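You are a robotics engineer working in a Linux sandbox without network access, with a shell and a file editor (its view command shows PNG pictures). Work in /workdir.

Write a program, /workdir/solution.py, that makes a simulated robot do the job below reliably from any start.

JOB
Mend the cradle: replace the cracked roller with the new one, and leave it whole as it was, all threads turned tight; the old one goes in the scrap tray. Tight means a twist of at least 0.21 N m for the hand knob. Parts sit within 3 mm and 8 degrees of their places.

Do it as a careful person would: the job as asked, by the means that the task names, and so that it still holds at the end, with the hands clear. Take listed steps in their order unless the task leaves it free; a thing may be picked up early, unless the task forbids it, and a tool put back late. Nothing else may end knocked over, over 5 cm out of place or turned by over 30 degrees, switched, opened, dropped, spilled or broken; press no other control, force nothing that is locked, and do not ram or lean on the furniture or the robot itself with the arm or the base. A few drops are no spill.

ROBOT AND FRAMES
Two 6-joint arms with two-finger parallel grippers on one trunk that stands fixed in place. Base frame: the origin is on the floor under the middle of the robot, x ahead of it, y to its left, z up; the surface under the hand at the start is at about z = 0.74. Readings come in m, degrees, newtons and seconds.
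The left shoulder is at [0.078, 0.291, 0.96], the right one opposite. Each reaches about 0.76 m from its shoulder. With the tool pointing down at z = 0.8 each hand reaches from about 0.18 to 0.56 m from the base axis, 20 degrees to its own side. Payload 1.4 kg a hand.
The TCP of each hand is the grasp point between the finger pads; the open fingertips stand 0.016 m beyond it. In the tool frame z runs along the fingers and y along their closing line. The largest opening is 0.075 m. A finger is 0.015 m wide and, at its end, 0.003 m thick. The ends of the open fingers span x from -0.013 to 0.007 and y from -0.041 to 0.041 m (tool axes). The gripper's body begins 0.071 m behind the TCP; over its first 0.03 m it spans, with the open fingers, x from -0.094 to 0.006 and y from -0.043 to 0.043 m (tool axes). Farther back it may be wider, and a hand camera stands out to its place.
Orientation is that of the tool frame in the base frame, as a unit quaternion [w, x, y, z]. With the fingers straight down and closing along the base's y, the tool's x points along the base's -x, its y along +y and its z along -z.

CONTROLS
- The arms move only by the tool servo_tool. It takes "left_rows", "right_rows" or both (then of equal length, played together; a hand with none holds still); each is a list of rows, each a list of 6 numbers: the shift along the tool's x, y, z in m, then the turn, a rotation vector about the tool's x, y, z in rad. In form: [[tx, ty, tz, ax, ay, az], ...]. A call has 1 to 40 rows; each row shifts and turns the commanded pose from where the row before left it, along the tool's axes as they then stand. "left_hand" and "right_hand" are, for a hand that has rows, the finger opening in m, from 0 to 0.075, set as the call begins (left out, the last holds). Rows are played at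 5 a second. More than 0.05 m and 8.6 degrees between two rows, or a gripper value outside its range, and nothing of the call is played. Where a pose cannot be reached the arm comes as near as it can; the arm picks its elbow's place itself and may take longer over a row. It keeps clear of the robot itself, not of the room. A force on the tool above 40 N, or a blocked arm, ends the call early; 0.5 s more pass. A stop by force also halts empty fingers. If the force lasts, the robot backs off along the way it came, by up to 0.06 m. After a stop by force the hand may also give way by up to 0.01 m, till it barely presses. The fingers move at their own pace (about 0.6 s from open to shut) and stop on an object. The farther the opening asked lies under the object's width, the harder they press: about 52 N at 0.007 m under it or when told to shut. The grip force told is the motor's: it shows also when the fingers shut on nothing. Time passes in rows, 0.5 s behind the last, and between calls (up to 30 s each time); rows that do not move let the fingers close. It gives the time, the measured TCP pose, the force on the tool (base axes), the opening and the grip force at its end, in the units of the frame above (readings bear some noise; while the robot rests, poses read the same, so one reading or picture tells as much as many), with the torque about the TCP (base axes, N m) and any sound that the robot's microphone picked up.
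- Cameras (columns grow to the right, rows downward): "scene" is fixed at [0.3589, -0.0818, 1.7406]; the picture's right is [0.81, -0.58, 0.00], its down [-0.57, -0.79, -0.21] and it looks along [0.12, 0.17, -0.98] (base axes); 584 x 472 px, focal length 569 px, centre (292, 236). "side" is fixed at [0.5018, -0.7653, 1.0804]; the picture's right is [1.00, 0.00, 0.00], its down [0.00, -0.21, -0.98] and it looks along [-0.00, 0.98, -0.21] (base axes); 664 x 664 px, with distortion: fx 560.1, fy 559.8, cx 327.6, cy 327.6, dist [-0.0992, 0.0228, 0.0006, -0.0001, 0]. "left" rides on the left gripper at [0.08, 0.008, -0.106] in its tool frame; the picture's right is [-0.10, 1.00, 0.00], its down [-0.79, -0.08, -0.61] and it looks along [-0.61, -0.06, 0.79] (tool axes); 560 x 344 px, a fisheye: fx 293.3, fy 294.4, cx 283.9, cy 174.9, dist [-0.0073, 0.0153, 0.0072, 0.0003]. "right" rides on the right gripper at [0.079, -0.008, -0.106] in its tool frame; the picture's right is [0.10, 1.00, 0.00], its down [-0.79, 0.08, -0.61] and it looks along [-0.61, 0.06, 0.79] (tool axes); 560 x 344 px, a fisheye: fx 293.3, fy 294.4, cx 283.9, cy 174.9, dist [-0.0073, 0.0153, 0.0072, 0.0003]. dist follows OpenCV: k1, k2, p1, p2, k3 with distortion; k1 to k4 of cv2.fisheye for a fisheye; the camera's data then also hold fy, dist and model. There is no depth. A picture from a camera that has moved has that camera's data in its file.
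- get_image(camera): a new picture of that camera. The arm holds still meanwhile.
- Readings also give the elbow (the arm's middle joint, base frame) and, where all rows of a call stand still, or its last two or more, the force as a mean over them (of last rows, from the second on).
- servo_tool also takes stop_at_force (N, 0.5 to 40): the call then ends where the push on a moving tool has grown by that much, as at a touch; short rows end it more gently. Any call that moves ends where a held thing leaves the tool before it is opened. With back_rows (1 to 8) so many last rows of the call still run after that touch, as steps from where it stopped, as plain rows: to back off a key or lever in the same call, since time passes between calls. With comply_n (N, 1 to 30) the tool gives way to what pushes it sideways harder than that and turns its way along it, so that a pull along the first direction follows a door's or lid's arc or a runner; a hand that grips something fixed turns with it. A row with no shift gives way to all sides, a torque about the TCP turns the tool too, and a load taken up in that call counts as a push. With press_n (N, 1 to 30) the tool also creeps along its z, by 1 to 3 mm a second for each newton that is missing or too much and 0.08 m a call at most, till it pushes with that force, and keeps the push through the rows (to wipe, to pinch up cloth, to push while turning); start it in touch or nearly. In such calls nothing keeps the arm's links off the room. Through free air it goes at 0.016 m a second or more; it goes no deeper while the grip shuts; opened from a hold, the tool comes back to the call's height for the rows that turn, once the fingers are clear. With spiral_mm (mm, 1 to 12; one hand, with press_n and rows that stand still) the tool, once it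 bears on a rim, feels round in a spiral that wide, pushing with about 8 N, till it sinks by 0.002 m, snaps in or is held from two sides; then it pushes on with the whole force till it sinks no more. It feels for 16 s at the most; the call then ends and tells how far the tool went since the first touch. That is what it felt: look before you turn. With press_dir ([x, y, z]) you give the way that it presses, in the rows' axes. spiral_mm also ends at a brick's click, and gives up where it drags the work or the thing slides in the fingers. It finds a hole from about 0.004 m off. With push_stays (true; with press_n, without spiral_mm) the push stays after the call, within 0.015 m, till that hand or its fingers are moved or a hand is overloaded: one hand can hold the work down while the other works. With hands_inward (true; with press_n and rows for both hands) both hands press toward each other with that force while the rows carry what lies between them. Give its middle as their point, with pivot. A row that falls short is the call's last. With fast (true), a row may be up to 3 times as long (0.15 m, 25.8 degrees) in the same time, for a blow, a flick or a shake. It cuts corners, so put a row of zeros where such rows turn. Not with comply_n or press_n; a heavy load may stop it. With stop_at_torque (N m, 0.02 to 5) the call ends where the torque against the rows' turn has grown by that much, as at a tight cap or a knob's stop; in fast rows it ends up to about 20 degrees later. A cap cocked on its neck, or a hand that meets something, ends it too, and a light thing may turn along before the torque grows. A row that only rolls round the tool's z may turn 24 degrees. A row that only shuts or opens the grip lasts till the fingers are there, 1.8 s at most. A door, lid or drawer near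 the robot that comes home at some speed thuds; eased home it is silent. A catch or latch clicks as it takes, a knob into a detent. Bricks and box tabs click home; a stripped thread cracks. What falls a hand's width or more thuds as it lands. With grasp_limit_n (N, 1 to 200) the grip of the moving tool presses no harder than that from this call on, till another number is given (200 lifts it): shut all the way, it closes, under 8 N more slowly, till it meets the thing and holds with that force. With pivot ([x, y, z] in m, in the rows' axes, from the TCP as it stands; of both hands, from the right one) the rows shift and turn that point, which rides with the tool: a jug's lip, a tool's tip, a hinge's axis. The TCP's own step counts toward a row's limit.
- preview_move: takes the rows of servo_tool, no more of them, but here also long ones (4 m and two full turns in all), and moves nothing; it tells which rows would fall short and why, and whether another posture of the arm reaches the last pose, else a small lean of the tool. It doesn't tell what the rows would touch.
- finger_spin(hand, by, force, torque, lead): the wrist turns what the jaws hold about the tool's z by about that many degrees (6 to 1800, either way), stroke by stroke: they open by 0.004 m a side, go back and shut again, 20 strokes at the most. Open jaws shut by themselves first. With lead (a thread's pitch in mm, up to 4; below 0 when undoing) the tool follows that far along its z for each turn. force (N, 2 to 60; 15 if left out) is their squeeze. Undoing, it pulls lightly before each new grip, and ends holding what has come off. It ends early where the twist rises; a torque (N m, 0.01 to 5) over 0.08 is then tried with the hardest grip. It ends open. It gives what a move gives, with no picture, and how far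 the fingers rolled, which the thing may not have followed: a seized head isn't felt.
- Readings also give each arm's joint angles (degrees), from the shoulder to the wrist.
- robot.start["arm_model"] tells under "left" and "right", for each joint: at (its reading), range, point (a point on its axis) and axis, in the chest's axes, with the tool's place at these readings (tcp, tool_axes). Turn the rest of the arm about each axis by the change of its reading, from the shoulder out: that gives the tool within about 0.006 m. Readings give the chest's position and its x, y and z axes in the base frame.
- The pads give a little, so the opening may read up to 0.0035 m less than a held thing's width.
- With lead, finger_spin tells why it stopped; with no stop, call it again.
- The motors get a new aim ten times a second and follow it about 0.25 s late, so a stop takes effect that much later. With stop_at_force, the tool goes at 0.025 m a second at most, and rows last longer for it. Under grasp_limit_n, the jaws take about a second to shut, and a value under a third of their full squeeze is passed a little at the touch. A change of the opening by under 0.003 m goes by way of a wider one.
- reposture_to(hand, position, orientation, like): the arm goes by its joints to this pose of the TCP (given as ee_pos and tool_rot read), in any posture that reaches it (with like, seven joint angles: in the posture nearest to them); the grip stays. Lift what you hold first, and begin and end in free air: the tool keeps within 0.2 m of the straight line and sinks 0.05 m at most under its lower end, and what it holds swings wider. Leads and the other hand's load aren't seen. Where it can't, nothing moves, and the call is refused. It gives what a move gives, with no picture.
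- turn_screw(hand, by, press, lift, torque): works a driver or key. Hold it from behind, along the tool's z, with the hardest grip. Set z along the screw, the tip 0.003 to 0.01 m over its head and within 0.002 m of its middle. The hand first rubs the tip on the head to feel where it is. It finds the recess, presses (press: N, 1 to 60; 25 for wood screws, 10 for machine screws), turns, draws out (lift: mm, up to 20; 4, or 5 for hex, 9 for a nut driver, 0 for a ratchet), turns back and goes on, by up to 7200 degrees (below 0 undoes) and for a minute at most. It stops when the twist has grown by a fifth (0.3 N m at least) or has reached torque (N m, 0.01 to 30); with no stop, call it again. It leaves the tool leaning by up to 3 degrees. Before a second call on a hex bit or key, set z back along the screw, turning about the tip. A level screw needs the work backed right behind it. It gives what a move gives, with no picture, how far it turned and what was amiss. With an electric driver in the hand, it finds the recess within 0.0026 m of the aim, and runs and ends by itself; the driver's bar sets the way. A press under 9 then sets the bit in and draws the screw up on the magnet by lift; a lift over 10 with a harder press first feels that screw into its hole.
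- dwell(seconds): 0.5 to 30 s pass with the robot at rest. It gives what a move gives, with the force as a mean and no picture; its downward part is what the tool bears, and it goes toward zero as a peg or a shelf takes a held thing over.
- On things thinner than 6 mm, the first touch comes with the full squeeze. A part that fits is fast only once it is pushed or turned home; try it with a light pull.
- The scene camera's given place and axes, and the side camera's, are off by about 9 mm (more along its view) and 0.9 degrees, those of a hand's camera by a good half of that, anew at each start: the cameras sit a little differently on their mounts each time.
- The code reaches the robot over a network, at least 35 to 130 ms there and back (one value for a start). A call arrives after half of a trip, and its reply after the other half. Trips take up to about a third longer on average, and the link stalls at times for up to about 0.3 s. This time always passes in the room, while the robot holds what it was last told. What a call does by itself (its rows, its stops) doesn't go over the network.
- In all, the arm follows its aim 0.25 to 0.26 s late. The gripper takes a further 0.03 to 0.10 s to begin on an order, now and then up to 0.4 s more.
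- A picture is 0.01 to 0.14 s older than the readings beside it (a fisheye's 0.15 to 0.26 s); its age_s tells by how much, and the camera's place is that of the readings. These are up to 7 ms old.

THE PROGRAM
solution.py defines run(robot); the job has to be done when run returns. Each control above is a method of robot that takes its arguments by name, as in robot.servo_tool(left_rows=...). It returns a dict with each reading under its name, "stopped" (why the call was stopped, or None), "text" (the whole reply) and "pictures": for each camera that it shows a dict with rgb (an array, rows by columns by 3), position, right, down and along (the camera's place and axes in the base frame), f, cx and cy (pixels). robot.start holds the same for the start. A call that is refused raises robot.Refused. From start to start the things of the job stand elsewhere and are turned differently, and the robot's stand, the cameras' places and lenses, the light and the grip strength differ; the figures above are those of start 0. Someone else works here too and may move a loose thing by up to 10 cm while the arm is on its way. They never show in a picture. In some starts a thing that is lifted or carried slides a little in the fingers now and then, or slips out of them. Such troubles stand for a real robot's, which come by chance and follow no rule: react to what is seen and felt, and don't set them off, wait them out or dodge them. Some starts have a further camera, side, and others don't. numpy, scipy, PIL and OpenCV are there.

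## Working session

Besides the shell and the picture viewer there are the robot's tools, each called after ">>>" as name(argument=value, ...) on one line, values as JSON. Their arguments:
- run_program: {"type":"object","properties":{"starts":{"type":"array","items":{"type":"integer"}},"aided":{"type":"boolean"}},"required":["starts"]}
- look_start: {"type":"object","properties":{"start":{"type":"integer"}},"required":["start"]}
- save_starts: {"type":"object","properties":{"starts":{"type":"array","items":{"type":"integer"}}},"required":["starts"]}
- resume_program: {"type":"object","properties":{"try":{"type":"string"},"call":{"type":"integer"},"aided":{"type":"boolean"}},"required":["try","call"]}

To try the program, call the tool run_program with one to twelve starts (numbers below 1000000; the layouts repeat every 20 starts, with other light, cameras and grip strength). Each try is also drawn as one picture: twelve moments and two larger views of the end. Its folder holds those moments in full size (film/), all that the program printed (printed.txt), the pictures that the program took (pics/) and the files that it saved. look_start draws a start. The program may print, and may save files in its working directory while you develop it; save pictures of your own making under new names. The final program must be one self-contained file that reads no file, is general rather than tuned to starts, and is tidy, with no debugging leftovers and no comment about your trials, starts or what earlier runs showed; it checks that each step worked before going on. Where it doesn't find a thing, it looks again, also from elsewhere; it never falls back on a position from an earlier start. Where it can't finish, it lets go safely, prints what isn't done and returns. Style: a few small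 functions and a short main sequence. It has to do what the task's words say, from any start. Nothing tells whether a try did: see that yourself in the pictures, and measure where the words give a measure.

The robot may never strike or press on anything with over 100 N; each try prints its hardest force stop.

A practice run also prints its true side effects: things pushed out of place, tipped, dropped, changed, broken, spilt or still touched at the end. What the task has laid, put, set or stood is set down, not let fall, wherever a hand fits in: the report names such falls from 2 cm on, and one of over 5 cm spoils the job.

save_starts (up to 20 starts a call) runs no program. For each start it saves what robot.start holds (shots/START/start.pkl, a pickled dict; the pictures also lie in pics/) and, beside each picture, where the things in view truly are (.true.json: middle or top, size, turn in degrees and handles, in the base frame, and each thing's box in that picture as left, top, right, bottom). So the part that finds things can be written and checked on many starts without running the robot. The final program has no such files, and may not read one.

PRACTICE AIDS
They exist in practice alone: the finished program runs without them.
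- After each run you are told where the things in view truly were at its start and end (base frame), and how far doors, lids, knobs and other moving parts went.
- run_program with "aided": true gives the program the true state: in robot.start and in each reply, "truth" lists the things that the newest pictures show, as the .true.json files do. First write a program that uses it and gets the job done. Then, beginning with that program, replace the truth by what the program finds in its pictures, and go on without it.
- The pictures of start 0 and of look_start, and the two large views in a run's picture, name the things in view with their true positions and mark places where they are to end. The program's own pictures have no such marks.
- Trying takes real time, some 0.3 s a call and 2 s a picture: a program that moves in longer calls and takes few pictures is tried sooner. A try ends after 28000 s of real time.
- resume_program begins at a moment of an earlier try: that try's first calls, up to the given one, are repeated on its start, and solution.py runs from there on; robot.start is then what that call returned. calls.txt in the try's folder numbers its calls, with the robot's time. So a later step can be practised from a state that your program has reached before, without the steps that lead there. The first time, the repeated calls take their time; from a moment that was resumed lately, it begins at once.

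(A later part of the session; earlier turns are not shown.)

```bash
cd /workdir/dev && cat top.py eye.py bench.py plans.py
```

```text
# ------------------------------------------------------------------ the table from above

CELL, CORNER = 0.004, np.array([0.0, -1.0])
GRID = np.dstack([*(np.mgrid[:260, :450] * CELL + CORNER[:, None, None]), np.zeros((260, 450))])


def cells(points):
    index = np.round((points[..., :2] - CORNER) / CELL).astype(int).clip(0, np.array(GRID.shape[:2]) - 1)
    return index[..., 0], index[..., 1]


def from_above(view, image, z):
    """An image of the view laid on the grid at the height z; NaN outside the picture and where it is hidden."""
    laid = view.sample(image.astype(np.float32), apply(inverse(view.pose), GRID + z * UP))
    for part in view.hiding:
        seen, back = ~np.isnan(laid), inverse(part.at)
        hidden = hides(part.shape, apply(back, GRID[seen] + z * UP), (back @ view.pose)[:3, 3])
        laid[seen] = np.where(hidden, np.nan, laid[seen])
    return laid


def grown(mask, radius):
    return ndimage.distance_transform_edt(~mask) * CELL <= radius if mask.any() else mask


def around(T, radius):
    return np.linalg.norm((GRID - T[:3, 3])[..., :2], axis=2) < radius


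def under(parts, points=GRID):
    """Which of the points lie under the boxes of upright parts."""
    local = [(apply(inverse(part.at), points)[..., :2], part.shape.box[:, :2]) for part in parts]
    return sum((((xy >= box[0]) & (xy <= box[1])).all(-1) for xy, box in local), np.zeros(points.shape[:-1], bool))


def template(parts, paint, patch):
    """The cells that parts fill with this paint, counted against those next to them. "any" is their edge."""
    inside = np.any([under([part], patch) & part.shape.holds(apply(inverse(part.at), patch) * [1, 1, 0])
                     for part in parts if part.paint == paint], axis=0)
    if paint == "any":
        inside = grown(inside, CELL) & grown(~inside, CELL)
    fringe = grown(inside, 0.012) & ~inside
    return inside / inside.sum() - fringe / fringe.sum()


def search(maps, parts, headings, allowed):
    """For each heading, the allowed place where parts best match the maps of their paints: (score, pose), best first."""
    reach = int(np.hypot(*corners(parts)[:, :2].T).max() / CELL) + 5
    patch, found = np.dstack([*np.mgrid[-reach:reach + 1, -reach:reach + 1] * CELL, np.zeros((2 * reach + 1,) * 2)]), []
    for angle in headings:
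        score = allowed * np.mean([cv2.filter2D(image, -1, template(placed(yawed(angle), parts), paint, patch))
                                   for paint, image in maps.items()], axis=0)
        index = np.unravel_index(np.argmax(score), score.shape)
        found.append((score[index], shift(*GRID[index] + TABLE * UP) @ yawed(angle)))
    return sorted(found, key=lambda match: -match[0])


def spot(view, parts, headings, allowed=True, unknown=True):
    """Search a picture for a model that stands on the table, by its colours if it has any."""
    marks = [part for part in parts if part.paint in ("green", "brown", "red")] or parts[:1]
    z = TABLE + marks[0].at[2, 3] + marks[0].shape.box[:, 2].mean()
    maps = {paint: np.nan_to_num(from_above(view, view.mask(paint), z), nan=0.3) * unknown
            for paint in {part.paint for part in marks}}
    return search(maps, marks, headings, allowed)


def bare_table(view, table):
    """The cells of the plain surface that these cells of the table are part of."""
    shade = from_above(view, view.channels["light"], TABLE)
    table = table & ~np.isnan(shade)
    if not table.any():
        return table
    plain = (from_above(view, view.mask("any"), TABLE) < 0.5) & (shade > 0.55 * np.percentile(shade[table], 70))
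    labels = ndimage.label(~grown(~plain, 0.012))[0]
    touching = np.bincount(labels[table], minlength=labels.max() + 1) > 30
    return grown(touching[labels] & (labels > 0), 0.012)


def find_leaflet(view, bare, known):
    """The leaning leaflet as an obstacle: it begins where the bare table ends in front of its green pictures."""
    green = np.where(known, np.nan, from_above(view, view.mask("green"), TABLE + 0.072))
    pictures = ndimage.binary_opening(green > 0.5)
    if not pictures.any():
        return []
    covered = np.where(np.isnan(from_above(view, view.mask("green"), TABLE)) | known, 0.5, ~bare)
    parts = [Part(Prism([rectangle(0.21, 0.04)], 0, 1), shift(y=0.04), "print")] + [
        Part(Prism([rectangle(0.035, 0.03)], 0, 1), shift(x, 0.036), "green") for x in (0, 0.135)]
    foot = search({"print": covered, "green": np.nan_to_num(green, nan=0.1)}, parts,
                  heading(GRID[pictures].mean(0)) + np.arange(-150, -29, 3), grown(pictures, 0.2))[0][1]
    return [Part(CARD, foot @ pose(turn=(np.radians(65), 0, 0)))]


# ------------------------------------------------------------------ the cameras

def picture(robot, camera):
    return robot.get_image(camera=camera)["pictures"][camera]


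def hand_picture(arm):
    arm.still()
    return picture(arm.robot, arm.side)


def hand_view(arm, shot, tool):
    """The view of a hand's camera, with the tool at this pose."""
    view = View(shot)
    view.pose, view.hiding = tool @ inverse(arm.mount), placed(tool, fingers(arm.width) + [Part(PALM, np.eye(4))])
    return view


def find_mount(arm, shots):
    """The tool's pose in its camera's frame, from the fingers: they alone stay dark in all the pictures."""
    view = View({**shots[-1], "rgb": np.max([shot["rgb"] for shot in shots], axis=0)})
    doubt = (0.005, 0.005, 0.005, 0.35, 0.35, 0.35)
    return inverse(view.pose) @ fit(view, arm.reading, fingers(arm.width, "dark"), doubt, span=18).pose


def fit_joints(arm, sightings):
    """Set the joints' offsets and the arm's base so that each posture gives the tool pose that was seen in it;
    returns the worst miss that is left."""
    postures, tools = (np.array(x) for x in zip(*sightings))
    scale = np.r_[[0.05] * 6, 0.02, 0.02, 0.005]

    def misses(x):
        arm.true.rest, arm.true.base = arm.told.rest + (x * scale)[:6], shift(*(x * scale)[6:])
        return arm.true.linearise(tools, postures)[0] / np.repeat([0.0007, 0.004], 3)

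    best = optimize.least_squares(lambda x: np.r_[misses(x).ravel(), x], np.zeros(9), loss="soft_l1", f_scale=2)
    return abs(misses(best.x)).max()


def sight(view, expected, parts, doubt, guesses=(), span=0):
    """The best fit of a model; where it is poor, the guesses are tried too. A lone knob's lobes may stand anyhow."""
    def best(T):
        return max((fit(view, T, [replace(part, at=part.at @ yawed(phase)) for part in parts], doubt, span)
                    for phase in ((0, 20, 40) if parts[0].shape is LOBES else (0,))), key=Fit.share)

    first = best(expected)
    others = [best(expected @ guess) for guess in guesses if first.share() < 0.8]
    return max([first, *others], key=lambda found: found.share() + 0.08 * (found is first))


def sight_aslant(view, frame):
    """Search a picture for a fallen frame, in all the ways that it may lean: its rims are edges, its face is plain."""
    pixel = np.linalg.norm((frame.at - view.pose)[:3, 3]) / view.focal[0]
    edge = np.clip(1 - ndimage.distance_transform_edt(~view.mask("any")) * pixel / 0.004, 0, 1).astype(np.float32)
    rims = np.array([along_edges(np.pad(rectangle(*half)[[0, 1, 2, 3, 0]] / half, ((0, 0), (0, 1))), 0.3)[0] * [*half, 0] + 0.006 * UP
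                     for half in ((0.114, 0.08), (0.1, 0.0707), (0.0858, 0.0613))])
    shifts, tries = GRID[::2, ::2][around(frame.at, 0.11)[::2, ::2]] + TABLE * UP, []
    for angle, lean in product(heading(frame.at[:, 0]) + np.arange(-30, 31, 5), leanings()):
        points = apply(inverse(view.pose), apply(yawed(angle) @ lean, rims.reshape(-1, 3)) + shifts[:, None])
        scores = np.nan_to_num(view.sample(edge, points), nan=0.4).reshape(len(shifts), 3, -1).mean(2) @ [1, -1, 1]
        tries.append((scores.max(), shift(*shifts[np.argmax(scores)]) @ yawed(angle) @ lean))
    return max((fit(view, T, frame.parts, (0.008, 0.008, 0.008, 6, 6, 4), reaches=np.array([7, 5, 4, 3, 2, 2]))
                for _, T in sorted(tries, key=lambda each: -each[0])[:30]), key=lambda found: found.share() - 40 / (sum(found.seen) + 1))


def check_grip(arm, thing):
    if not thing.width[0] < arm.width < thing.width[1]:
        raise Trouble(f"the fingers are not on the {thing.name}")


def track(view, arm, load):
    """Correct the pose of a thing in the fingers, where it may have slid or swivelled. Of a knob, only a shift
    across the line of sight shows clearly, and nothing against a dark ground."""
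    check_grip(arm, load)
    axes, doubt, slides = np.eye(4), (0.003, 0.0007, 0.003, 2, 4, 1), [
        pose((x, 0, z), (0, np.radians(angle), 0))
        for x, z, angle in product((0, -0.008, 0.008), (0, 0.006), (0, -8, 8, -16, 16, -26, 26))]
    if load.parts[0].shape is LOBES:
        axes, doubt, slides = shift(z=0.012) @ rolled(-34), (0.003, 0.0007, 0.0003, 0.5, 0.5, 0.5), ()
    found = sight(view, arm.pose @ axes, placed(inverse(axes) @ load.at, load.parts), doubt, slides)
    say("   hand", load.name, "%.2f" % found.share(), sum(found.seen), err(inverse(arm.pose) @ found.pose @ inverse(axes), np.eye(4)))  #D
    shot(view, found)  #D
    if found.share() > (0.3 if slides else 0.55):
        load.at = inverse(arm.pose) @ found.pose @ inverse(axes) @ load.at
    elif slides:
        raise Trouble(f"the {load.name} has slid in the fingers")

# ------------------------------------------------------------------ the bench: what lies where

class Bench:
    """The arms and the things. Poses are in the frame of the scene camera, to which the arms are calibrated."""

    def __init__(self, robot):
        self.robot = robot
        self.arms, self.hands = [Arm(robot, side) for side in ("left", "right")], []
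        self.cradle = Thing("cradle", [Part(WALLS, np.eye(4), "any")] + [Part(PIN, shift(x)) for x in STUDS], 0,
                            (0.004, 0.004, 0.002, 0.5, 0.5, 1.5))
        self.tray, self.old, self.new = scrap_tray(), roller("cracked roller", "brown"), roller("new roller", "green")
        self.sound = [roller("roller", "green") for _ in SLOTS[1:]]
        self.frame, self.knobs = keeper_frame(), [hand_knob() for _ in STUDS]
        self.things = [self.cradle, self.tray, self.old, self.new, *self.sound, self.frame, *self.knobs]
        self.assemble(0)
        self.trunk, self.leaflet, self.lost = Part(SLAB, shift(z=0.85)), [], []
        self.bare, self.unseen, self.kept, self.tray_first = np.zeros(GRID.shape[:2], bool), None, False, None

    def assemble(self, slot):
        """Set each part's seat in the cradle, with the cracked roller in this slot."""
        rollers = self.sound[:slot] + [self.old] + self.sound[slot:]
        self.seats = {self.frame: shift(z=RIM), **{knob: shift(x, 0, DECK) for knob, x in zip(self.knobs, STUDS)},
                      **{thing: shift(x, 0, AXLE) for thing, x in zip(rollers, SLOTS)}}
        for thing, seat in self.seats.items():
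            thing.at, thing.holder = seat, self.cradle
        self.seats[self.new] = self.seats[self.old]

    def seat(self, thing):
        return self.cradle.pose @ self.seats[thing]

    def fitted(self, thing):
        """Note that a thing has gone into its seat or, a knob, onto the start of its thread."""
        thing.at, thing.holder = shift(z=THREAD * (thing in self.knobs)) @ self.seats[thing], self.cradle

    def held(self, holder):
        return [thing for thing in self.things if thing.holder is holder]

    def nearest(self, place):
        return sorted(self.hands, key=lambda arm: np.linalg.norm(place[:3, 3] - arm.true.points[0]))

    def model(self, thing):
        """A thing's parts with those of all that it holds. Of the shut cradle's own edges only the window's are clear."""
        parts = thing.parts + [part for other in self.held(thing) for part in placed(other.at, other.parts)]
        if self.frame.holder is not thing:
            return parts
        return [replace(part, paint=None) if part.paint == "any" else part for part in parts] + [
            Part(WINDOW, self.frame.at, "light", (0.0005, 0.0005, 0, 0, 0, 0.3), solid=False)]

    def solids(self, but=()):
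        """The parts of all that has been found and that no hand holds, where they are."""
        return [part for thing in self.held(None) if thing.at is not None for other in [thing, *self.held(thing)]
                if thing not in but and other not in but for part in placed(other.pose, other.parts)]

    def clearance(self, arm, q, points):
        """How far points that ride with the tool stay from obstacles, in each posture. The robot goes by its
        readings when it keeps clear of itself."""
        return np.minimum(distance(self.solids() + self.leaflet + [self.trunk], apply(arm.true.forward(q), points)),
                          distance(BODY, apply(arm.told.forward(q), points)))

    def levels(self, thing):
        """Where a lost thing may lie: its height, the cells for its middle, and the cells that show nothing else like it."""
        unknown = ~grown(under(self.solids(self.lost + [self.frame, self.tray] + [self.old] * (thing is self.tray))), 0.006)
        yield thing.height, unknown, unknown
        if thing.fallen and self.cradle not in self.lost:
            alike = [part for part in self.solids(self.lost) if part.paint == thing.parts[0].paint != "any"]
            yield RIM + 0.005, under(placed(self.cradle.at, self.cradle.parts)), ~under(alike)

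    def find(self, view, thing, radius):
        """Search a picture for a lost thing, within a radius of where it was last."""
        near, headings, matches = True, np.arange(0, 180, 6), []
        if thing.at is not None:
            near, headings = around(thing.at, radius), heading(thing.at[:, 0]) + headings - 90
        elif thing is self.cradle:
            self.assemble(max(range(3), key=lambda slot: self.assemble(slot) or spot(view, self.model(thing), headings)[0][0]))
        for height, allowed, unknown in self.levels(thing):
            model = placed(shift(z=height), self.model(thing))
            discount = 0.35 * (thing in self.knobs and (height > 0 or radius > 0.1))    # many a dark spot is like a knob
            for score, place in spot(view, model, headings[:1] if thing in self.knobs else headings, near & allowed, unknown)[:4]:
                if score > 0.15:
                    found = fit(view, place, model, (0.006, 0.006, 0, 0, 0, 4), reaches=(6, 4, 3, 2, 2))
                    matches.append((score + found.share() - discount, found.pose @ shift(z=height)))
        if thing is self.frame and thing.fallen and radius > 0.1:
            found = sight_aslant(view, thing)
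            matches.append((2 * found.share() - 0.45, found.pose))
            shot(view, found)  #D
        score, place = max(matches, key=lambda match: match[0], default=(0, None))
        say("   find", thing.name, radius, "%.2f" % score, *([] if place is None else ["z %.0f" % (place[2, 3] * 1000 - 740), versus(self, thing, place)]))  #D
        if score > 0.95:
            thing.at = place
            self.lost.remove(thing)

    def survey(self):
        """Find all loose things: from above, with the arms out of the way, and what is hidden there from the hands."""
        for arm in self.arms:
            park(self, arm)
        view = View(picture(self.robot, "scene"))
        lost = self.lost = self.held(None)
        self.trunk.at = max((fit(view, shift(x, 0, 0.85), [Part(SLAB, np.eye(4), "dark")], (0.01, 0, 0, 0, 0, 1))
                             for x in (0, -0.015, 0.015)), key=lambda found: found.share() - 10 * abs(found.pose[0, 3])).pose
        view.hiding = self.leaflet + placed(shift(x=0.008), [self.trunk])
        for radius, thing in product((0.03, 0.4), self.held(None)):
            if thing in lost:
                self.find(view, thing, radius)
        standing = under(self.solids(lost + self.things[2:]))
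        self.bare |= bare_table(view, grown(standing, 0.06) & ~grown(standing, 0.02))
        if standing.any() and not self.leaflet:
            self.leaflet = find_leaflet(view, self.bare, grown(under(self.solids(lost)), 0.025))
        self.unseen = grown(np.isnan(from_above(view, view.channels["light"], TABLE)), 0.025)
        if self.frame.fallen and self.frame not in lost:    # how it leans shows only from close by
            lost.append(self.frame)
        for thing in self.held(None):
            seek(self, thing)
            if thing.at is None:
                self.need(thing)
            if thing not in lost + [self.frame] and not thing.on_table:
                inspect(self, thing)

    def need(self, thing):
        if thing in self.lost:
            raise Trouble(f"the {thing.name} is nowhere to be seen")

    def look(self, arm, thing=None, span=15):
        """Correct, by the arm's camera, the pose of what its hand holds and that of a thing in view."""
        view = hand_view(arm, hand_picture(arm), arm.pose)
        hand = view.hiding
        for load in self.held(arm):
            view.hiding = hand + self.solids()
            track(view, arm, load)
            hand = hand + placed(load.pose, load.parts)
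        if thing:
            whole = thing.holder or thing
            view.hiding = hand + self.solids(but=[whole])
            expected = whole.at if whole in self.seats else upright(whole.at, whole.at[2, 3])
            found = sight(view, expected, self.model(whole), whole.doubt, whole.guesses, span)
            say("   look", whole.name, "%.2f" % found.share(), sum(found.seen), err(found.pose, whole.at))  #D
            shot(view, found)  #D
            if found.share() < 0.45:
                raise Trouble(f"the {whole.name} is not where it was")
            whole.at = found.pose
        if thing in self.knobs and thing.holder and thing.at[2, 3] > DECK + PITCH:
            view.hiding = hand + self.solids(but=[thing])
            say("   on stud %.2f" % sight(view, thing.pose, KNOB, (0.002, 0.002, 0.002, 0, 0, 0)).share())  #D
            if sight(view, thing.pose, KNOB, (0.002, 0.002, 0.002, 0, 0, 0)).share() < 0.3:
                thing.lose()
                raise Trouble("a hand knob has fallen off its stud")

# ------------------------------------------------------------------ planning

def strain(bench, arm, tools, opening):
    """How awkward each tool pose is; infinite where it is out of reach or the hand would hit something."""
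    cost = np.full(tools.shape[:-2], np.inf)
    tilt = np.degrees(np.arccos(np.clip(-tools[..., 2, 2], -1, 1)))
    near = (tilt < 66) & (np.linalg.norm(tools[..., :3, 3] - 0.17 * tools[..., :3, 2] - arm.true.points[0], axis=-1) < 0.62)
    if near.any():
        q, ok = arm.true.solve(tools[near])
        near[near], hull = ok, hand_hull(opening)
        points, tips = apply(tools[near], hull), np.linalg.norm(hull, axis=1) < 0.045
        gap = np.minimum(bench.clearance(arm, q[ok], hull[~tips]), points[..., 2].min(-1) - TABLE + 0.012)
        for thing in bench.held(None):
            parts = placed(thing.at, thing.parts)
            gap = np.where(under(parts, tools[near][:, :3, 3]), gap, np.minimum(gap, distance(parts, points[:, tips])))
        q = np.degrees(q[ok])
        margin = np.minimum(q - np.degrees(arm.true.limits[0]), np.degrees(arm.true.limits[1]) - q).min(-1)
        cost[near] = (tilt[near] / 30 + (np.maximum(0, 58 - q[:, 2]) / 16) ** 2 + (np.maximum(0, 12 - margin) / 6) ** 2
                      + (np.maximum(0, 0.02 - gap) / 0.01) ** 2 + np.where(gap < 0.003, np.inf, 0))
    return cost


def pick_costs(bench, thing, place, hands):
    """The strain of each of a thing's grasps at a place, for each of the hands."""
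    return np.array([strain(bench, arm, place @ thing.grasps, thing.opening) + thing.awkward for arm in hands])


def put_costs(bench, thing, goals, hands):
    """The least strain with which each of a thing's grasps, in each of the hands, brings it to one of the goals."""
    alike = len(ROLLS) if thing.parts[0].shape is SPOOL else 1
    grasps = thing.turns[::2] @ thing.grasps[:len(thing.grasps) // alike, None]
    return np.tile([np.min([strain(bench, arm, goal @ grasps, thing.opening).min(1) for goal in goals], axis=0)
                    for arm in hands], alike)


def carry_costs(bench, thing, goals):
    return pick_costs(bench, thing, thing.pose, bench.hands) + put_costs(bench, thing, goals, bench.hands)


def ways_to(bench, thing, goals):
    """The best ways to hold a thing at one of the goals: (cost, arm, grasp)."""
    costs = put_costs(bench, thing, goals, bench.hands)
    best = np.unravel_index(np.argsort(costs + thing.awkward, axis=None)[:20], costs.shape)
    return [(costs[hand, grasp], bench.hands[hand], thing.grasps[grasp]) for hand, grasp in zip(*best)]


def free_places(bench, thing):
    """Poses in which a thing would lie on the bare table with room around it, nearest to the cradle first."""
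    blocked = ~bench.bare | bench.kept & (thing is not bench.frame) | grown(under(bench.solids(but=[thing])), 0.01)
    for part in bench.leaflet:
        blocked |= grown(under([replace(part, at=upright(part.at, 0))]), 0.01)
    room = ndimage.distance_transform_edt(~blocked) * CELL
    centres = GRID[::5, ::5][room[::5, ::5] > thing.parts[0].shape.box[1, :2].min()] + (TABLE + thing.height) * UP
    centres = centres[np.min([np.linalg.norm(centres - arm.true.points[0], axis=1) for arm in bench.hands], axis=0) < 0.76]
    centres = centres[np.argsort(np.linalg.norm(centres - bench.cradle.at[:3, 3], axis=1))[:500]]
    headings = {LOBES: [0], SPOOL: range(0, 180, 30), PLATE: range(0, 360, 15)}[thing.parts[0].shape]
    places = np.array([shift(*centre) for centre in centres]).reshape(-1, 1, 4, 4) @ [yawed(h) for h in headings]
    gaps = room[cells(apply(places, corners(thing.parts)))].min(-1)
    places, gaps = places[gaps > 0.004], gaps[gaps > 0.004]
    costs = (np.maximum(0, 0.035 - gaps) / 0.018) ** 2 + np.linalg.norm(places[:, :3, 3] - thing.pose[:3, 3], axis=1) / 0.2
    return places, costs


def best_of(costs, what):
    if not np.isfinite(costs).any():
        raise Trouble(f"no hand can {what}")
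    say("   plan", what, "%.1f" % costs.min())  #D
    return np.unravel_index(np.argmin(costs), costs.shape)


def aside_costs(bench, thing):
    """For each hand, grasp and free place, what it takes to lay a thing there; and those places."""
    picks, (places, costs) = pick_costs(bench, thing, thing.pose, bench.hands), free_places(bench, thing)
    ways = np.full((*picks.shape, len(places)), np.inf)
    for hand, grasp in zip(*np.unravel_index(np.argsort(picks, axis=None)[:48], picks.shape)):
        worth = picks[hand, grasp] + costs < ways.min(initial=np.inf)
        ways[hand, grasp, worth] = picks[hand, grasp] + costs[worth] + strain(
            bench, bench.hands[hand], places[worth] @ thing.grasps[grasp], thing.opening)
    return ways, places


@dataclass
class Strokes:
    """How a hand turns a knob: tilted so, between two headings."""
    arm: Arm
    tilt: float
    low: float
    high: float

    @property
    def step(self):
        """Degrees a row: the more the hand is tilted, the farther the arm has to swing."""
        return np.interp(self.tilt, [0, 25, 45], [17, 8, 6])


def plan_strokes(bench, knob):
    axis, headings, tilts = shift(*bench.seat(knob)[:3, 3]), np.arange(-180, 181, 5), range(0, 46, 5)
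    tools = axis @ knob_grasps(headings, tilts).reshape(len(tilts), -1, 4, 4)
    costs, spans = np.array([strain(bench, arm, tools, knob.opening) for arm in bench.hands]), {180: 0, 120: 1, 60: 3.5}
    worst = [ndimage.maximum_filter1d(costs, span // 5 + 1, mode="constant", cval=np.inf) + extra for span, extra in spans.items()]
    span, hand, tilt, middle = best_of(np.array(worst), "turn the hand knob")
    half = list(spans)[span] / 2
    say("   strokes", bench.hands[hand].side, tilts[tilt], headings[middle] - half, headings[middle] + half)  #D
    return Strokes(bench.hands[hand], tilts[tilt], headings[middle] - half, headings[middle] + half)
```

```bash
cd /workdir/dev && cat moves.py knobs.py
```

```text
# ------------------------------------------------------------------ getting about

def ladder(arm, q, top):
    """The postures straight above q, up to a height."""
    T = arm.true.forward(q)
    return [q] + arm.postures([shift(z=z) @ T for z in np.arange(top - T[2, 3], 0.003, -0.025)[::-1]], q)


def bowed(arm, start, end, inward):
    """The postures from one to another, with the tool drawn in towards the shoulder on the way."""
    across = np.linspace(start, end, 9)
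    tools, bow = arm.true.forward(across), inward * np.sin(np.linspace(0, np.pi, 9))[:, None]
    tools[:, :2, 3] -= unit(tools[:, :2, 3] - arm.true.points[0, :2]) * bow
    return arm.true.solve(tools, across, beyond=0.03)[0][::2] if inward else across[::8]


def travel(bench, arm, T, chain=None, **options):
    """Bring the tool to the pose T: up, across as low as is safe, and down."""
    for other in bench.arms:
        if other is not arm and not chain:
            park(bench, other)
    before = arm.reading  #D
    arm.command(arm.aim)
    say("      sync0", err(arm.reading, before)) if abs(err(arm.reading, before)).max() > 2 else 0  #D
    goal, margin, ways = (chain or arm.true).solve(T)[0], 0.03 if bench.hands else 0.06, []
    hull = np.vstack([hand_hull(OPEN)] + [corners(placed(load.at, load.parts)) for load in bench.held(arm)])
    for level in np.arange(min(arm.pose[2, 3], T[2, 3]), 1.08, 0.012):
        up, down = ladder(arm, arm.q, level), ladder(arm, goal, level)
        for inward in (0, 0.05, 0.1, 0.15, 0.2):
            across = bowed(arm, up[-1], down[-1], inward)
            q = ndimage.zoom(across, (25 / len(across), 1), order=1)
            gap = min(bench.clearance(arm, q, hull).min(), apply(arm.true.forward(q), hull)[..., 2].min() - TABLE, margin)
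            ways.append((level + inward / 4 + 2000 * (margin - gap) ** 2, [*up[1:], *across, *down[::-1], *[goal] * 3]))
            ways[-1] += (level, inward, gap)  #D
        if min(way[0] for way in ways) < level + 0.012:
            break
    say("   travel", arm.side, np.array(min(ways, key=lambda way: way[0])[2:]) * 1000, T[:3, 3] * 1000)  #D
    arm.follow(min(ways, key=lambda way: way[0])[1], **options)
    before = arm.reading  #D
    arm.command(arm.aim)
    say("      sync", err(arm.reading, before)) if abs(err(arm.reading, before)).max() > 2 else 0  #D
    say("      arrived", err(arm.pose, T)) if bench.held(arm) else 0  #D


def park(bench, arm):
    """Fold an arm to its side, out of the other's way and out of the scene camera's view."""
    if not arm.parked:
        shoulder = arm.told.points[0]
        T = shift(*shoulder[:2], 1.02) @ yawed(80 * np.sign(shoulder[1])) @ shift(0.22) @ pointing(0)
        travel(bench, arm, T, arm.told)
        arm.parked = True


def viewpoint(bench, arm, point, back, extra=0, yaw=0, lean=0):
    """A tool pose from which the hand's camera sees a point, tilted no more than the reach asks for."""
    target = shift(*point)
    tools = np.array([target @ pointing(arm.true.azimuth(target), tilt + extra, lean) @ yawed(yaw * share) @ shift(z=-back)
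                      for share in (1, 0.6, 0.3) for tilt in [*range(0, 60, 3), *range(-3, -40, -3)]])
    tools[:, 2, 3] = tools[:, 2, 3].clip(TABLE + 0.15)
    q, ok = arm.true.solve(tools)
    ok &= bench.clearance(arm, q, hand_hull(OPEN)) > 0.04
    return tools[np.argmax(ok)] if ok.any() else None


def calibrate(bench, arm):
    """Learn how the arm really stands, from up to six pictures of the cradle; tells whether the arm is of use."""
    arm.true, cradle, shots = Chain(bench.robot.start, arm.side), bench.cradle.at, []
    for x, *way in ((0, 0.13, 5, 0, 0), (0, 0.1, 0, 0, -15), (0.06, 0.11, 0, 45, 0), (-0.05, 0.08, 10, 70, 0),
                    (0, 0.1, 25, 0, 15), (-0.05, 0.09, 10, -70, 0), (0.05, 0.14, 15, -40, 10), (0, 0.16, 15, 35, -10)):
        T = viewpoint(bench, arm, apply(cradle, [x, 0, DECK]), *way)
        if T is not None and len(shots) < 6:
            travel(bench, arm, T)
            shots.append((hand_picture(arm), arm.posture))
    if len(shots) < 4:
        return False
    arm.mount = find_mount(arm, [shot for shot, _ in shots])
    model, sightings, worst = bench.model(bench.cradle), [], np.inf
    for shot, q in shots:
        view, expected = hand_view(arm, shot, arm.true.forward(q)), cradle
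        if not sightings:
            expected = spot(view, model, heading(cradle[:, 0]) + np.arange(-12, 13, 4), around(cradle, 0.08))[0][1]
        found = fit(view, expected, model, (0.02, 0.02, 0.02, 5, 5, 5), span=45)
        say("   cal %.2f" % found.share(), err(found.pose, cradle))  #D
        globals()["shot"](view, found)  #D
        if found.share() > 0.55:
            sightings.append((q, cradle @ inverse(found.pose) @ arm.true.forward(q)))
            worst = fit_joints(arm, sightings)
    if worst > 6 and len(sightings) > 4:
        worst = fit_joints(arm, min(combinations(sightings, len(sightings) - 1), key=lambda some: fit_joints(arm, some)))
    say("calib", arm.side, len(sightings), round(worst, 1), np.degrees(arm.true.rest - arm.told.rest), arm.true.base[:3, 3] * 1000)  #D
    if len(sightings) < 4 or worst > 12:
        arm.true = Chain(bench.robot.start, arm.side)
        raise Trouble(f"the {arm.side} hand's pictures of the cradle do not agree")
    return True


def all_round(bench, near):
    """Places on the table round each hand, as (arm, pose), nearest to a pose first."""
    return sorted(((arm, shift(*arm.true.points[0, :2], TABLE) @ yawed(angle) @ shift(reach))
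                   for arm in bench.hands or bench.arms for reach in (0.4, 0.6) for angle in (0, -35, 35, -70, 70)),
                  key=lambda place: np.linalg.norm((place[1] - near)[:2, 3]))


def outlook(bench, arm, place):
    """The view of a place on the table from an empty hand high over it; None if the hand cannot get there."""
    T = viewpoint(bench, arm, apply(shift(*place[:2, 3], TABLE) @ yawed(arm.true.azimuth(place)), [-0.05, 0, 0]), 0.2)
    if T is not None:
        travel(bench, arm, T, opening=OPEN)
        view = hand_view(arm, hand_picture(arm), arm.pose)
        view.hiding += bench.leaflet + [bench.trunk] + bench.solids(bench.lost)
        return view


def seek(bench, thing):
    """Look for a lost thing with the hands' cameras: over where it was last, then all round."""
    last = shift(0.45) if thing.at is None else thing.at
    for arm, place in [(arm, last) for arm in bench.nearest(last)] + all_round(bench, last):
        if thing in bench.lost and (view := outlook(bench, arm, place)):
            bench.find(view, thing, 0.4)


def inspect(bench, thing):
    """Look from close by at a thing that has fallen onto the cradle, where it may lie aslant."""
    for arm in bench.nearest(thing.at):
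        T = viewpoint(bench, arm, thing.at[:3, 3], 0.08)
        if T is not None:
            travel(bench, arm, T, opening=OPEN)
            with suppress(Trouble):
                return bench.look(arm, thing, span=45)
    bench.lost.append(thing)
    seek(bench, thing)


# ------------------------------------------------------------------ taking, laying and fitting things

def reach_for(bench, arm, thing, grasp):
    """Bring the open fingers round a thing, looking at it on the way."""
    bench.need(thing)
    travel(bench, arm, thing.pose @ grasp @ shift(z=-0.06), opening=thing.opening)
    bench.look(arm, thing, span=45)
    arm.land(thing.pose @ grasp @ shift(z=-0.028), within=0.004)
    bench.look(arm, thing)
    arm.land(thing.pose @ grasp, tries=3)


def take(bench, arm, thing, grasp):
    say("take", thing.name, arm.side, grasp[:3, 3] * 1000, "tool z", (thing.pose @ grasp)[:3, 2], versus(bench, thing))  #D
    reach_for(bench, arm, thing, grasp)
    grasp = grasp @ shift(*(inverse(thing.pose @ grasp) @ arm.pose)[:3, 3] * [1, 0, 1])
    arm.grip(0)
    say("   width", arm.width, versus(bench, thing))  #D
    check_grip(arm, thing)
    thing.at, thing.holder = inverse(grasp), arm
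    thing.fallen &= thing in bench.knobs
    lifted = shift(z=0.035) @ arm.pose
    arm.rise(0.035, step=0.005)
    say("   risen", err(arm.pose, lifted))  #D
    arm.land(lifted, within=0.004, lever=0.1, tries=3)
    bench.look(arm)
    say("   lifted", versus(bench, thing))  #D


def let_go(arm, thing):
    arm.release(thing.opening)
    arm.follow(arm.line(arm.pose @ shift(z=-0.035)))


def best_turn(bench, thing, goals):
    """The goal, turned in a way that makes no difference to the thing, that suits the hand that holds it best."""
    goals = goals[:, None] @ thing.turns
    return best_of(strain(bench, thing.holder, goals @ inverse(thing.at), thing.opening), f"put the {thing.name} there")


def set_down(bench, thing, *places):
    """Lower a held thing onto a place right under it or, if it comes to rest too high there, onto the next. Let go,
    and see that it stays."""
    arm = thing.holder
    for place in places:
        arm.land(shift(z=0.012) @ place @ inverse(thing.at), within=0.004, tries=2)
        arm.settle(0.03)
        check_grip(arm, thing)
        height = thing.pose[2, 3] - place[2, 3]
        if height < 0.003:
            break
    if height > 0.015:
        raise Trouble(f"something is in the way under the {thing.name}")
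    thing.at, thing.holder = upright(thing.pose, place[2, 3]), None
    let_go(arm, thing)
    say("   laid", thing.name, "dz %.1f" % (height * 1000), versus(bench, thing))  #D
    bench.look(arm, thing, span=24)


def lay(bench, thing, place):
    travel(bench, thing.holder, shift(z=0.03) @ place @ inverse(thing.at))
    thing.holder.still()
    set_down(bench, thing, place)


def lay_aside(bench, thing, *later):
    """Lay a held thing on the free place that suits its hand best, in this grasp and in the later ones."""
    places, costs = free_places(bench, thing)
    places = places[:, None] @ thing.turns[::3]
    costs = costs[:, None] + sum(strain(bench, thing.holder, places @ grasp, thing.opening) for grasp in (inverse(thing.at), *later))
    lay(bench, thing, places[best_of(costs, f"put the {thing.name} aside")])


def clear_away(bench, thing):
    """Lift a thing off the cradle, if that is where it lies, and lay it on the table."""
    if not thing.on_table:
        hand, grasp, _ = best_of(aside_costs(bench, thing)[0], f"put the {thing.name} aside")
        take(bench, bench.hands[hand], thing, thing.grasps[grasp])
        lay_aside(bench, thing)


def bring_near(bench, thing, ways):
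    """Move a thing to a free place at which it can be had in one of these ways: (cost, arm, grasp)."""
    hand, grasp = best_of(pick_costs(bench, thing, thing.pose, bench.hands), f"reach the {thing.name}")
    take(bench, bench.hands[hand], thing, thing.grasps[grasp])
    places, costs = free_places(bench, thing)
    costs = costs + np.min([cost + strain(bench, arm, places @ grasp, thing.opening) for cost, arm, grasp in ways], axis=0)
    best = np.argsort(costs)[:300]
    places = places[best, None] @ thing.turns[::3]
    costs = costs[best, None] + strain(bench, thing.holder, places @ inverse(thing.at), thing.opening)
    lay(bench, thing, places[best_of(costs, f"bring the {thing.name} nearer")])


def fetch(bench, thing, goals):
    """Take a thing so that the same hand can bring it to one of the goals."""
    costs = carry_costs(bench, thing, goals)
    if not np.isfinite(costs).any():
        bring_near(bench, thing, ways_to(bench, thing, goals))
        costs = carry_costs(bench, thing, goals)
    hand, grasp = best_of(costs, f"carry the {thing.name} to its place")
    take(bench, bench.hands[hand], thing, thing.grasps[grasp])


def hover(bench, thing, turn, farther):
    """Bring a held thing, by sight, to just short of going into its seat. How far it is from the camera is the least
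    sure, so it is aimed a little farther or nearer."""
    arm, (clear, mouth), lever = thing.holder, thing.heights, np.linalg.norm(thing.feet[0])

    def over_seat(height):
        tool = bench.seat(thing) @ turn @ inverse(thing.at)
        return shift(*height * UP + farther * np.cross(tool[:3, 1], UP)) @ tool

    travel(bench, arm, over_seat(clear + 0.02))
    for height, within, span in ((clear + 0.008, 0.003, 30), (clear, 0.002, 15), (mouth, 0.001, 15)):
        bench.look(arm, bench.cradle, span)
        arm.land(over_seat(height), within, lever, tries=6)
    say("   above", err(thing.pose, bench.seat(thing) @ turn), "true", in_cradle(bench, thing))  #D


def insert(bench, thing, turn):
    """Fit a held roller or frame into its seat in the cradle."""
    arm = thing.holder
    for farther in (0, 0, -0.004, 0.004):
        hover(bench, thing, turn, farther)
        for lower in (lambda: arm.settle(0.03), arm.feel_for_hole):
            lower()
            bench.look(arm, bench.cradle)
            heights = (apply(thing.pose, thing.feet) - apply(bench.seat(thing) @ turn, thing.feet))[:, 2]
            say("   down", heights * 1000, "true", in_cradle(bench, thing))  #D
            if heights.max() < 0.008:
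                return
        arm.rise(0.025)
    raise Trouble(f"the {thing.name} does not go into its place")

# ------------------------------------------------------------------ the hand knobs

def arc(arm, axis, tilt, start, end, step, rise=0.0):
    """The postures that take the fingers round a knob from one heading to another."""
    shares = np.linspace(0, 1, int(np.ceil(abs(end - start) / step)) + 1)[1:]
    return arm.postures([shift(z=rise * s) @ axis @ knob_grasps([start + (end - start) * s], [tilt])[0] for s in shares])


def knob_axis(knob):
    return shift(*knob.pose[:3, 3])


def swing(knob, strokes, start, end):
    """Open the fingers and take them round the knob to the start of a stroke."""
    arm, over = strokes.arm, shift(z=0.012) @ knob_axis(knob)
    arm.grip(knob.opening)
    arm.follow(arc(arm, over, strokes.tilt, start, start + (end - start) / 100, strokes.step)
               + arc(arm, over, strokes.tilt, start, end, strokes.step), pace=20)
    arm.still()
    arm.land(knob_axis(knob) @ knob_grasps([end], [strokes.tilt])[0], within=0.003, tries=3)


def engage(bench, knob, strokes, end):
    """Bring the open fingers round a knob on its stud, at this end of the strokes."""
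    middle = (strokes.low + strokes.high) / 2
    reach_for(bench, strokes.arm, knob, inverse(knob.pose) @ knob_axis(knob) @ knob_grasps([middle], [strokes.tilt])[0])
    swing(knob, strokes, middle, end)


def unscrew(bench, knob):
    """Turn a knob off its stud and lay it on the table."""
    if knob.holder is not bench.cradle:
        return clear_away(bench, knob)
    strokes = plan_strokes(bench, knob)
    arm, span, grasp = strokes.arm, strokes.high - strokes.low, knob_grasps([0], [strokes.tilt])[0]
    engage(bench, knob, strokes, strokes.low)
    for _ in range(int(10 * 360 / span)):
        rise = PITCH * span / 360 * (knob.at[2, 3] < DECK + THREAD)
        arm.grip(0)
        arm.follow(arc(arm, knob_axis(knob), strokes.tilt, strokes.low, strokes.high, strokes.step, rise), pace=20)
        check_grip(arm, knob)
        knob.at = shift(z=rise) @ knob.at
        say("   stroke", arm.width, err(arm.pose, knob_axis(knob) @ knob_grasps([strokes.high], [strokes.tilt])[0]), "true", in_cradle(bench, knob))  #D
        if knob.at[2, 3] > DECK + THREAD - PITCH / 4 and arm.pull((knob_axis(knob) @ grasp)[2, 3]):
            knob.at, knob.holder = inverse(grasp), arm
            bench.look(arm)
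            return lay_aside(bench, knob)
        swing(knob, strokes, strokes.high, strokes.low)
    raise Trouble("a hand knob does not come off")


def resting(lie):
    """A knob's pose over the table when it lies turned over by so many degrees."""
    return shift(z=np.interp(lie, [0, 90, 180], [0.0105, 0.0144, 0.0053])) @ rolled(lie) @ shift(z=-0.0105)


def examine(bench, knob):
    """See from the side whether a knob stands upright, lies on its edge or lies upside down: 0, 90 or 180."""
    tools = knob.pose @ knob_grasps(range(0, 360, 15), [45])
    hand, tool = best_of(np.array([strain(bench, arm, tools, knob.opening) for arm in bench.hands]), "look at the hand knob")
    arm = bench.hands[hand]
    travel(bench, arm, tools[tool] @ shift(z=-0.035), opening=knob.opening)
    view = hand_view(arm, hand_picture(arm), arm.pose)
    fits = [(sight(view, upright(knob.at, TABLE) @ yawed(turn), placed(resting(lie), KNOB), knob.doubt, span=45), lie)
            for lie, turn in [(0, 0), (180, 0), *product([90], range(0, 360, 10))]]
    found, lie = max(fits, key=lambda each: each[0].share())
    say("   lies", lie, np.array([each[0].share() for each in fits[:2]]), "%.2f" % max(each[0].share() for each in fits[2:]), versus(bench, knob))  #D
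    shot(view, found)  #D
    if found.share() < 0.5:
        raise Trouble("a hand knob is not where it was")
    knob.at = found.pose
    return lie


def tip(bench, knob, lie):
    """Take a knob by its lobes, swing the hand over, and lay it down a quarter turn nearer to upright."""
    grasps, turns = np.array([pinch(0.012, 0, -35), pinch(0.012, 180, 45)]), knob.turns if lie == 180 else knob.turns[:1]
    costs = [strain(bench, arm, knob.pose @ turns[:, None] @ grasps, knob.opening) for arm in bench.hands]
    hand, turn, grasp = best_of(np.array(costs), "turn the hand knob over")
    knob.at, knob.parts = knob.at @ turns[turn], placed(resting(lie), KNOB)
    try:
        take(bench, bench.hands[hand], knob, grasps[grasp])
        knob.at, knob.parts = knob.at @ resting(lie) @ inverse(resting(lie - 80)), placed(resting(lie - 90), KNOB)
        lay_aside(bench, knob, grasps[grasp])
    finally:
        knob.parts = KNOB


def stand_up(bench, knob):
    """Get a knob that has fallen to stand upright on the table."""
    clear_away(bench, knob)
    for _ in range(4):
        lie = examine(bench, knob) if knob.fallen else 0
        if not lie:
            knob.fallen = False
            return
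        for lie in range(lie, 0, -90):
            tip(bench, knob, lie)
    raise Trouble("a hand knob does not stand upright")


def start_thread(bench, knob):
    """Set a knob on its stud and turn it, till it holds against a light pull."""
    if knob.holder is bench.cradle:
        return
    stand_up(bench, knob)
    strokes = plan_strokes(bench, knob)
    arm, grasps = strokes.arm, knob_grasps(range(0, 360, 15), [strokes.tilt])
    if strain(bench, arm, knob.pose @ grasps, knob.opening).min() > 8:
        bring_near(bench, knob, [(0, arm, grasp) for grasp in grasps])
    take(bench, arm, knob, grasps[best_of(strain(bench, arm, knob.pose @ grasps, knob.opening), "reach the hand knob")])
    start = np.clip(arm.true.azimuth(bench.seat(knob)), strokes.low + 30, strokes.high)
    for farther in (-0.0013, -0.0013, -0.0035, 0.0007, -0.0013, -0.0055):
        hover(bench, knob, yawed(start + 90 - heading(bench.cradle.at[:, 0]) - heading(inverse(knob.at)[:, 1])), farther)
        arm.settle(0.023)
        axis = shift(*bench.seat(knob)[:3, 3] + THREAD * UP)
        say("   down", (knob.pose - axis)[:3, 3] * 1000, "true", in_cradle(bench, knob))  #D
        arm.follow(arc(arm, axis, strokes.tilt, start, strokes.low, 8, -0.002))
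        say("   turned", "true", in_cradle(bench, knob))  #D
        if not arm.pull((axis @ grasps[0])[2, 3]):
            bench.fitted(knob)
            return let_go(arm, knob)
    raise Trouble("a hand knob does not go onto its stud")


def tighten(bench, knob):
    """Turn a knob down its stud: in long strokes, then in short steps, and in very short ones once the twist grows,
    till it is well past what the job asks for."""
    start_thread(bench, knob)
    strokes = plan_strokes(bench, knob)
    arm, now, turned, twists = strokes.arm, strokes.high, 0, [0.08] * 3
    engage(bench, knob, strokes, now)
    while turned < 9 * 360:
        if now < strokes.low + 3:
            swing(knob, strokes, now, strokes.high)
            now = strokes.high
        if arm.opening:
            arm.grip(0)
        step = 4 if twists[-1] > np.median(twists) + 0.1 else 60 if knob.at[2, 3] > DECK + PITCH else 18
        step = min(step, now - strokes.low)
        arm.follow(arc(arm, knob_axis(knob), strokes.tilt, now, now - step, 8, -PITCH * step / 360))
        check_grip(arm, knob)
        now, turned, knob.at = now - step, turned + step, shift(z=max(-PITCH * step / 360, DECK - knob.at[2, 3])) @ knob.at
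        twists.append(arm.twist)
        say("   stroke %.0f now %.0f lag %.1f twist %.2f" % (step, now, (heading(arm.pose[:, 1]) - now) % 180 - 90, arm.twist), arm.width, "true", in_cradle(bench, knob), versus(bench, bench.cradle))  #D
        if twists[-1] > np.median(twists) + 0.33:
            say("   tight", turned, np.array(twists[-12:]), np.median(twists), "true", in_cradle(bench, knob))  #D
            if knob.at[2, 3] > DECK + 2 * PITCH:
                raise Trouble("a hand knob jams on its stud")
            return let_go(arm, knob)
    raise Trouble("a hand knob does not get tight")
```

```bash
cd /workdir/dev && cat job.py rec.py
```

```text
# ------------------------------------------------------------------ the job

def get_ready(bench):
    """Find the things and calibrate the arms that can get at the cradle."""
    bench.survey()
    hands = [arm for arm in bench.arms if np.linalg.norm((bench.cradle.at[:3, 3] - arm.told.points[0])[:2]) < 0.66]
    bench.hands = [arm for arm in hands if calibrate(bench, arm)]
    if not bench.hands:
        raise Trouble("the cradle is out of reach")
    bench.tray_first = bench.tray.at


def room_from_trunk(bench, places):
    """How far a roller that is lowered to these places stays from the trunk."""
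    return apply(inverse(bench.trunk.at) @ places, bench.old.feet)[..., 0].min(-1) - SLAB.box[1, 0]


def draw_tray_out(bench):
    """If the tray stands under the trunk, draw it a little way out by its rim."""
    tray, first = bench.tray, bench.tray_first
    way = (apply(first, [0, 0.043 * np.sign(first[0, 1]), 0]) - tray.at[:3, 3]) * [1, 1, 0]
    if room_from_trunk(bench, tray.at) < 0.012 and 0.015 < np.linalg.norm(way) < 0.05:
        hand, grasp = best_of(pick_costs(bench, tray, tray.at, bench.hands), "reach the scrap tray")
        arm = bench.hands[hand]
        reach_for(bench, arm, tray, tray.grasps[grasp])
        arm.grip(0.01)
        arm.follow(arm.line(shift(*way) @ arm.pose, 0.005))
        tray.at = shift(*way) @ tray.at
        let_go(arm, tray)
        bench.survey()


def keep_room(bench):
    """Keep a place free for the frame. If the scene camera shows no good one, the hands look where it does not see."""
    ways, places = aside_costs(bench, bench.frame)
    for arm, place in all_round(bench, bench.cradle.at):
        worth = bench.unseen[around(place, 0.15)].mean() > 0.3 and bench.bare[around(place, 0.2)].sum() > 300
        if ways.min(initial=np.inf) > 4 and worth and (view := outlook(bench, arm, place)):
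            bench.bare |= bare_table(view, bench.bare) & bench.unseen & around(place, 0.3)
            ways, places = aside_costs(bench, bench.frame)
    bench.kept = grown(under(placed(places[best_of(ways, "put the keeper frame aside")[2]], bench.frame.parts)), 0.02)


def lay_out(bench):
    """If the new roller can only be had by an awkward grasp, lay it where it can be taken well."""
    clear_away(bench, bench.new)
    goals = shift(z=0.02) @ bench.seat(bench.new)[None]
    say("   direct %.1f" % carry_costs(bench, bench.new, goals).min())  #D
    if carry_costs(bench, bench.new, goals).min() > 5:
        bring_near(bench, bench.new, ways_to(bench, bench.new, goals))


def in_tray(bench):
    bench.need(bench.old)
    old = inverse(bench.tray.at) @ bench.old.pose
    return (abs(old[:2, 3]) < 0.04).all() and abs(old[1, 1]) > 0.8


def scrap_old_roller(bench):
    old = bench.old
    if in_tray(bench):
        return
    spots = np.array([shift(x, y, old.height + 0.004) for x, y in [(0, 0), *circle(0.011, 4)]])
    room = room_from_trunk(bench, bench.tray.at @ spots)
    goals = spots[room >= min(0.025, room.max())]
    fetch(bench, old, bench.tray.at @ goals)
    index, turn = best_turn(bench, old, bench.tray.at @ goals)
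    travel(bench, old.holder, shift(z=0.06) @ bench.tray.at @ goals[index] @ old.turns[turn] @ inverse(old.at))
    bench.look(old.holder, bench.tray, span=45)
    set_down(bench, old, *(bench.tray.at @ spot @ old.turns[turn] for spot in (goals[index], spots[0])))
    if not in_tray(bench):
        raise Trouble("the cracked roller is not in the tray")


def put_back(bench, thing):
    """Fit the new roller or the frame into the cradle."""
    fetch(bench, thing, bench.seat(thing)[None])
    arm = thing.holder
    insert(bench, thing, thing.turns[best_turn(bench, thing, bench.seat(thing)[None])[1]])
    bench.fitted(thing)
    let_go(arm, thing)
    say("   put", in_cradle(bench, thing))  #D


def look_over(bench):
    """With the hands clear, see that the cradle is whole and that the cracked roller still lies in the tray."""
    bench.survey()
    if not in_tray(bench):
        scrap_old_roller(bench)
        bench.survey()


def free_hand(bench, arm):
    """Get a hand empty and clear. What has slipped out is lost; what does not follow a pull sits in the cradle."""
    arm.hold()
    for load in bench.held(arm):
        if not load.width[0] < arm.width < load.width[1]:
            load.lose()
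        elif np.linalg.norm((load.pose - bench.seat(load))[:3, 3]) < 0.02 and not arm.pull():
            bench.fitted(load)
    if not bench.held(arm) and arm.opening < 0.02:
        arm.release(min(OPEN, arm.width + 0.014))
    if arm.pose[2, 3] < TABLE + 0.14:
        arm.rise(0.03)
    for load in bench.held(arm):
        lay_aside(bench, load)


def attempt(bench, step, *arguments, tries=5):
    """Do a step; after trouble, free the hands, look at the table anew and do it again. Tells whether it got done."""
    for count in range(tries):
        try:
            say("STEP", step.__name__)  #D
            if count:
                for arm in bench.arms:
                    if not arm.parked:
                        free_hand(bench, arm)
                bench.survey()
            step(bench, *arguments)
            return True
        except (Trouble, bench.robot.Refused) as trouble:
            say("TROUBLE", trouble)  #D
            print("Trouble:", trouble)
    return False


def give_up(bench):
    """Put down what the hands hold, if need be where they are, and get them clear."""
    for arm in bench.arms:
        if not arm.parked:
            with suppress(Trouble, bench.robot.Refused):
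                free_hand(bench, arm)
            with suppress(Trouble, bench.robot.Refused):
                for load in bench.held(arm):
                    arm.settle(0.3)
                    load.lose()
                    let_go(arm, load)
                park(bench, arm)


def job(robot):
    bench = Bench(robot)
    first, second = bench.knobs
    steps = {"find the cradle and its parts": (get_ready,),
             "make the scrap tray ready": (draw_tray_out,),
             "find room for the frame": (keep_room,),
             "lay the new roller ready": (lay_out,),
             "unscrew the first knob": (unscrew, first),
             "unscrew the second knob": (unscrew, second),
             "lift the frame off": (clear_away, bench.frame),
             "lay the cracked roller in the scrap tray": (scrap_old_roller,),
             "put the new roller in": (put_back, bench.new),
             "put the frame back": (put_back, bench.frame),
             "set the second knob on": (start_thread, second),
             "set the first knob on": (start_thread, first),
             "tighten the first knob": (tighten, first),
             "tighten the second knob": (tighten, second),
             "look the work over": (look_over,)}
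    for done, step in enumerate(steps.values()):
        if not attempt(bench, *step):
            give_up(bench)
            print("Not done:", "; ".join(list(steps)[done:]))
            return
    print("The cradle is mended.")

import pickle, glob, os
np.set_printoptions(precision=2, suppress=True, linewidth=200)
REPLAY = None
class Rec:
    def __init__(s, robot):
        s.robot = robot; s.start = robot.start; s.Refused = robot.Refused; s.notes = []; s.truth = {}; s.t = 0; s.n = 0; s.old = []
        if REPLAY:
            s.old = pickle.load(open(f"/workdir/runs/{REPLAY[0]}/log.pkl", "rb"))[:REPLAY[1] + 1]; s.start = s.old[0][2]
        s.log = [("start", {}, s.start)]
        s.take(s.start)
    def take(s, r):
        s.t = r.get("time_s", s.t)
        if "truth" in r: s.truth = r["truth"]
        if "left_ee_pos" in r: s.last = r
    def __getattr__(s, name):
        def call(**kw):
            s.n += 1
            if s.n < len(s.old):
                n0, kw0, r2 = s.old[s.n]; assert n0 == name, f"replay differs at {s.n}: {n0} {name}"
                s.log.append(s.old[s.n]); r = dict(r2)
                if r.get("pictures"): r["pictures"] = {c: {**p, "rgb": cv2.imdecode(p["rgb"], 1)} for c, p in r["pictures"].items()}
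                s.take(r); return r
            r = getattr(s.robot, name)(**kw); s.take(r)
            r2 = dict(r)
            if r.get("pictures"):
                r2["pictures"] = {c: {**p, "rgb": cv2.imencode(".png", p["rgb"], [cv2.IMWRITE_PNG_COMPRESSION, 1])[1]} for c, p in r["pictures"].items()}
            s.log.append((name, kw, r2))
            if r.get("stopped"): s.say("STOP", r["stopped"])
            return r
        return call
    def say(s, *a):
        s.notes.append(f"[{s.n} {s.t:.0f}s] " + " ".join(str(x) for x in a))
    def dump(s):
        pickle.dump(s.log, open("log.pkl", "wb")); pickle.dump(FITS, open("fits.pkl", "wb")); open("notes.txt", "w").write("\n".join(s.notes) + "\n")
def things(R, name): return [t for t in R.truth if t["name"] == name]
def err(A, B): return np.r_[(A[:3, 3] - B[:3, 3]) * 1000, np.degrees(rotvec(A @ inverse(B)))]
def true_of(bench, thing, T=None):
    names = {"cradle": "roller cradle", "new roller": "roller"}
    c = things(REC, names.get(thing.name, thing.name))
    if not c: return None
    T = thing.pose if T is None else T
    return min(c, key=lambda t: np.linalg.norm(np.array(t["centre"]) - T[:3, 3]))
def versus(bench, thing, T=None):
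    T = thing.pose if T is None else T
    t = true_of(bench, thing, T)
    if t is None: return ""
    return "| truth-me %s yaw %.0f foot %.3f tilt %s" % (((np.array(t["centre"][:2]) - T[:2, 3]) * 1000).round(), (t["yaw"] - heading(T[:, 1]) + 180) % 180 - 90, t["foot_top_z"][0], t["tilt"])
def in_cradle(bench, thing):
    t, c = true_of(bench, thing), true_of(bench, bench.cradle)
    if t is None or c is None: return ""
    yaw = c["yaw"] + 180 * round((heading(bench.cradle.at[:, 0]) - c["yaw"]) / 180)
    p = apply(inverse(shift(*c["centre"][:2], TABLE) @ yawed(yaw) @ bench.seats[thing]), t["centre"]) - [0, 0, {"hand knob": .008, "keeper frame": .015}.get(thing.name, 0)]
    return "%s yaw %.0f tilt %s" % ((p * 1000).round(1), (t["yaw"] - c["yaw"] + 90) % 180 - 90, t["tilt"])
FITS = []
def shot(view, found):
    parts = placed(inverse(view.pose) @ found.pose, found.parts); hiding = placed(inverse(view.pose), view.hiding)
    uv = [view.pixels(visible_outline(view, p, parts + list(hiding))[0]) for p in parts if p.paint]
    FITS.append((REC.n, np.vstack(uv).astype(np.float32)))
def run(robot):
    global say, REC
    R = REC = Rec(robot); say = R.say
    try: job(R)
    except Exception:
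        import traceback; R.say(traceback.format_exc()); print(traceback.format_exc().split("\n")[-2][-120:])
    R.dump()
```

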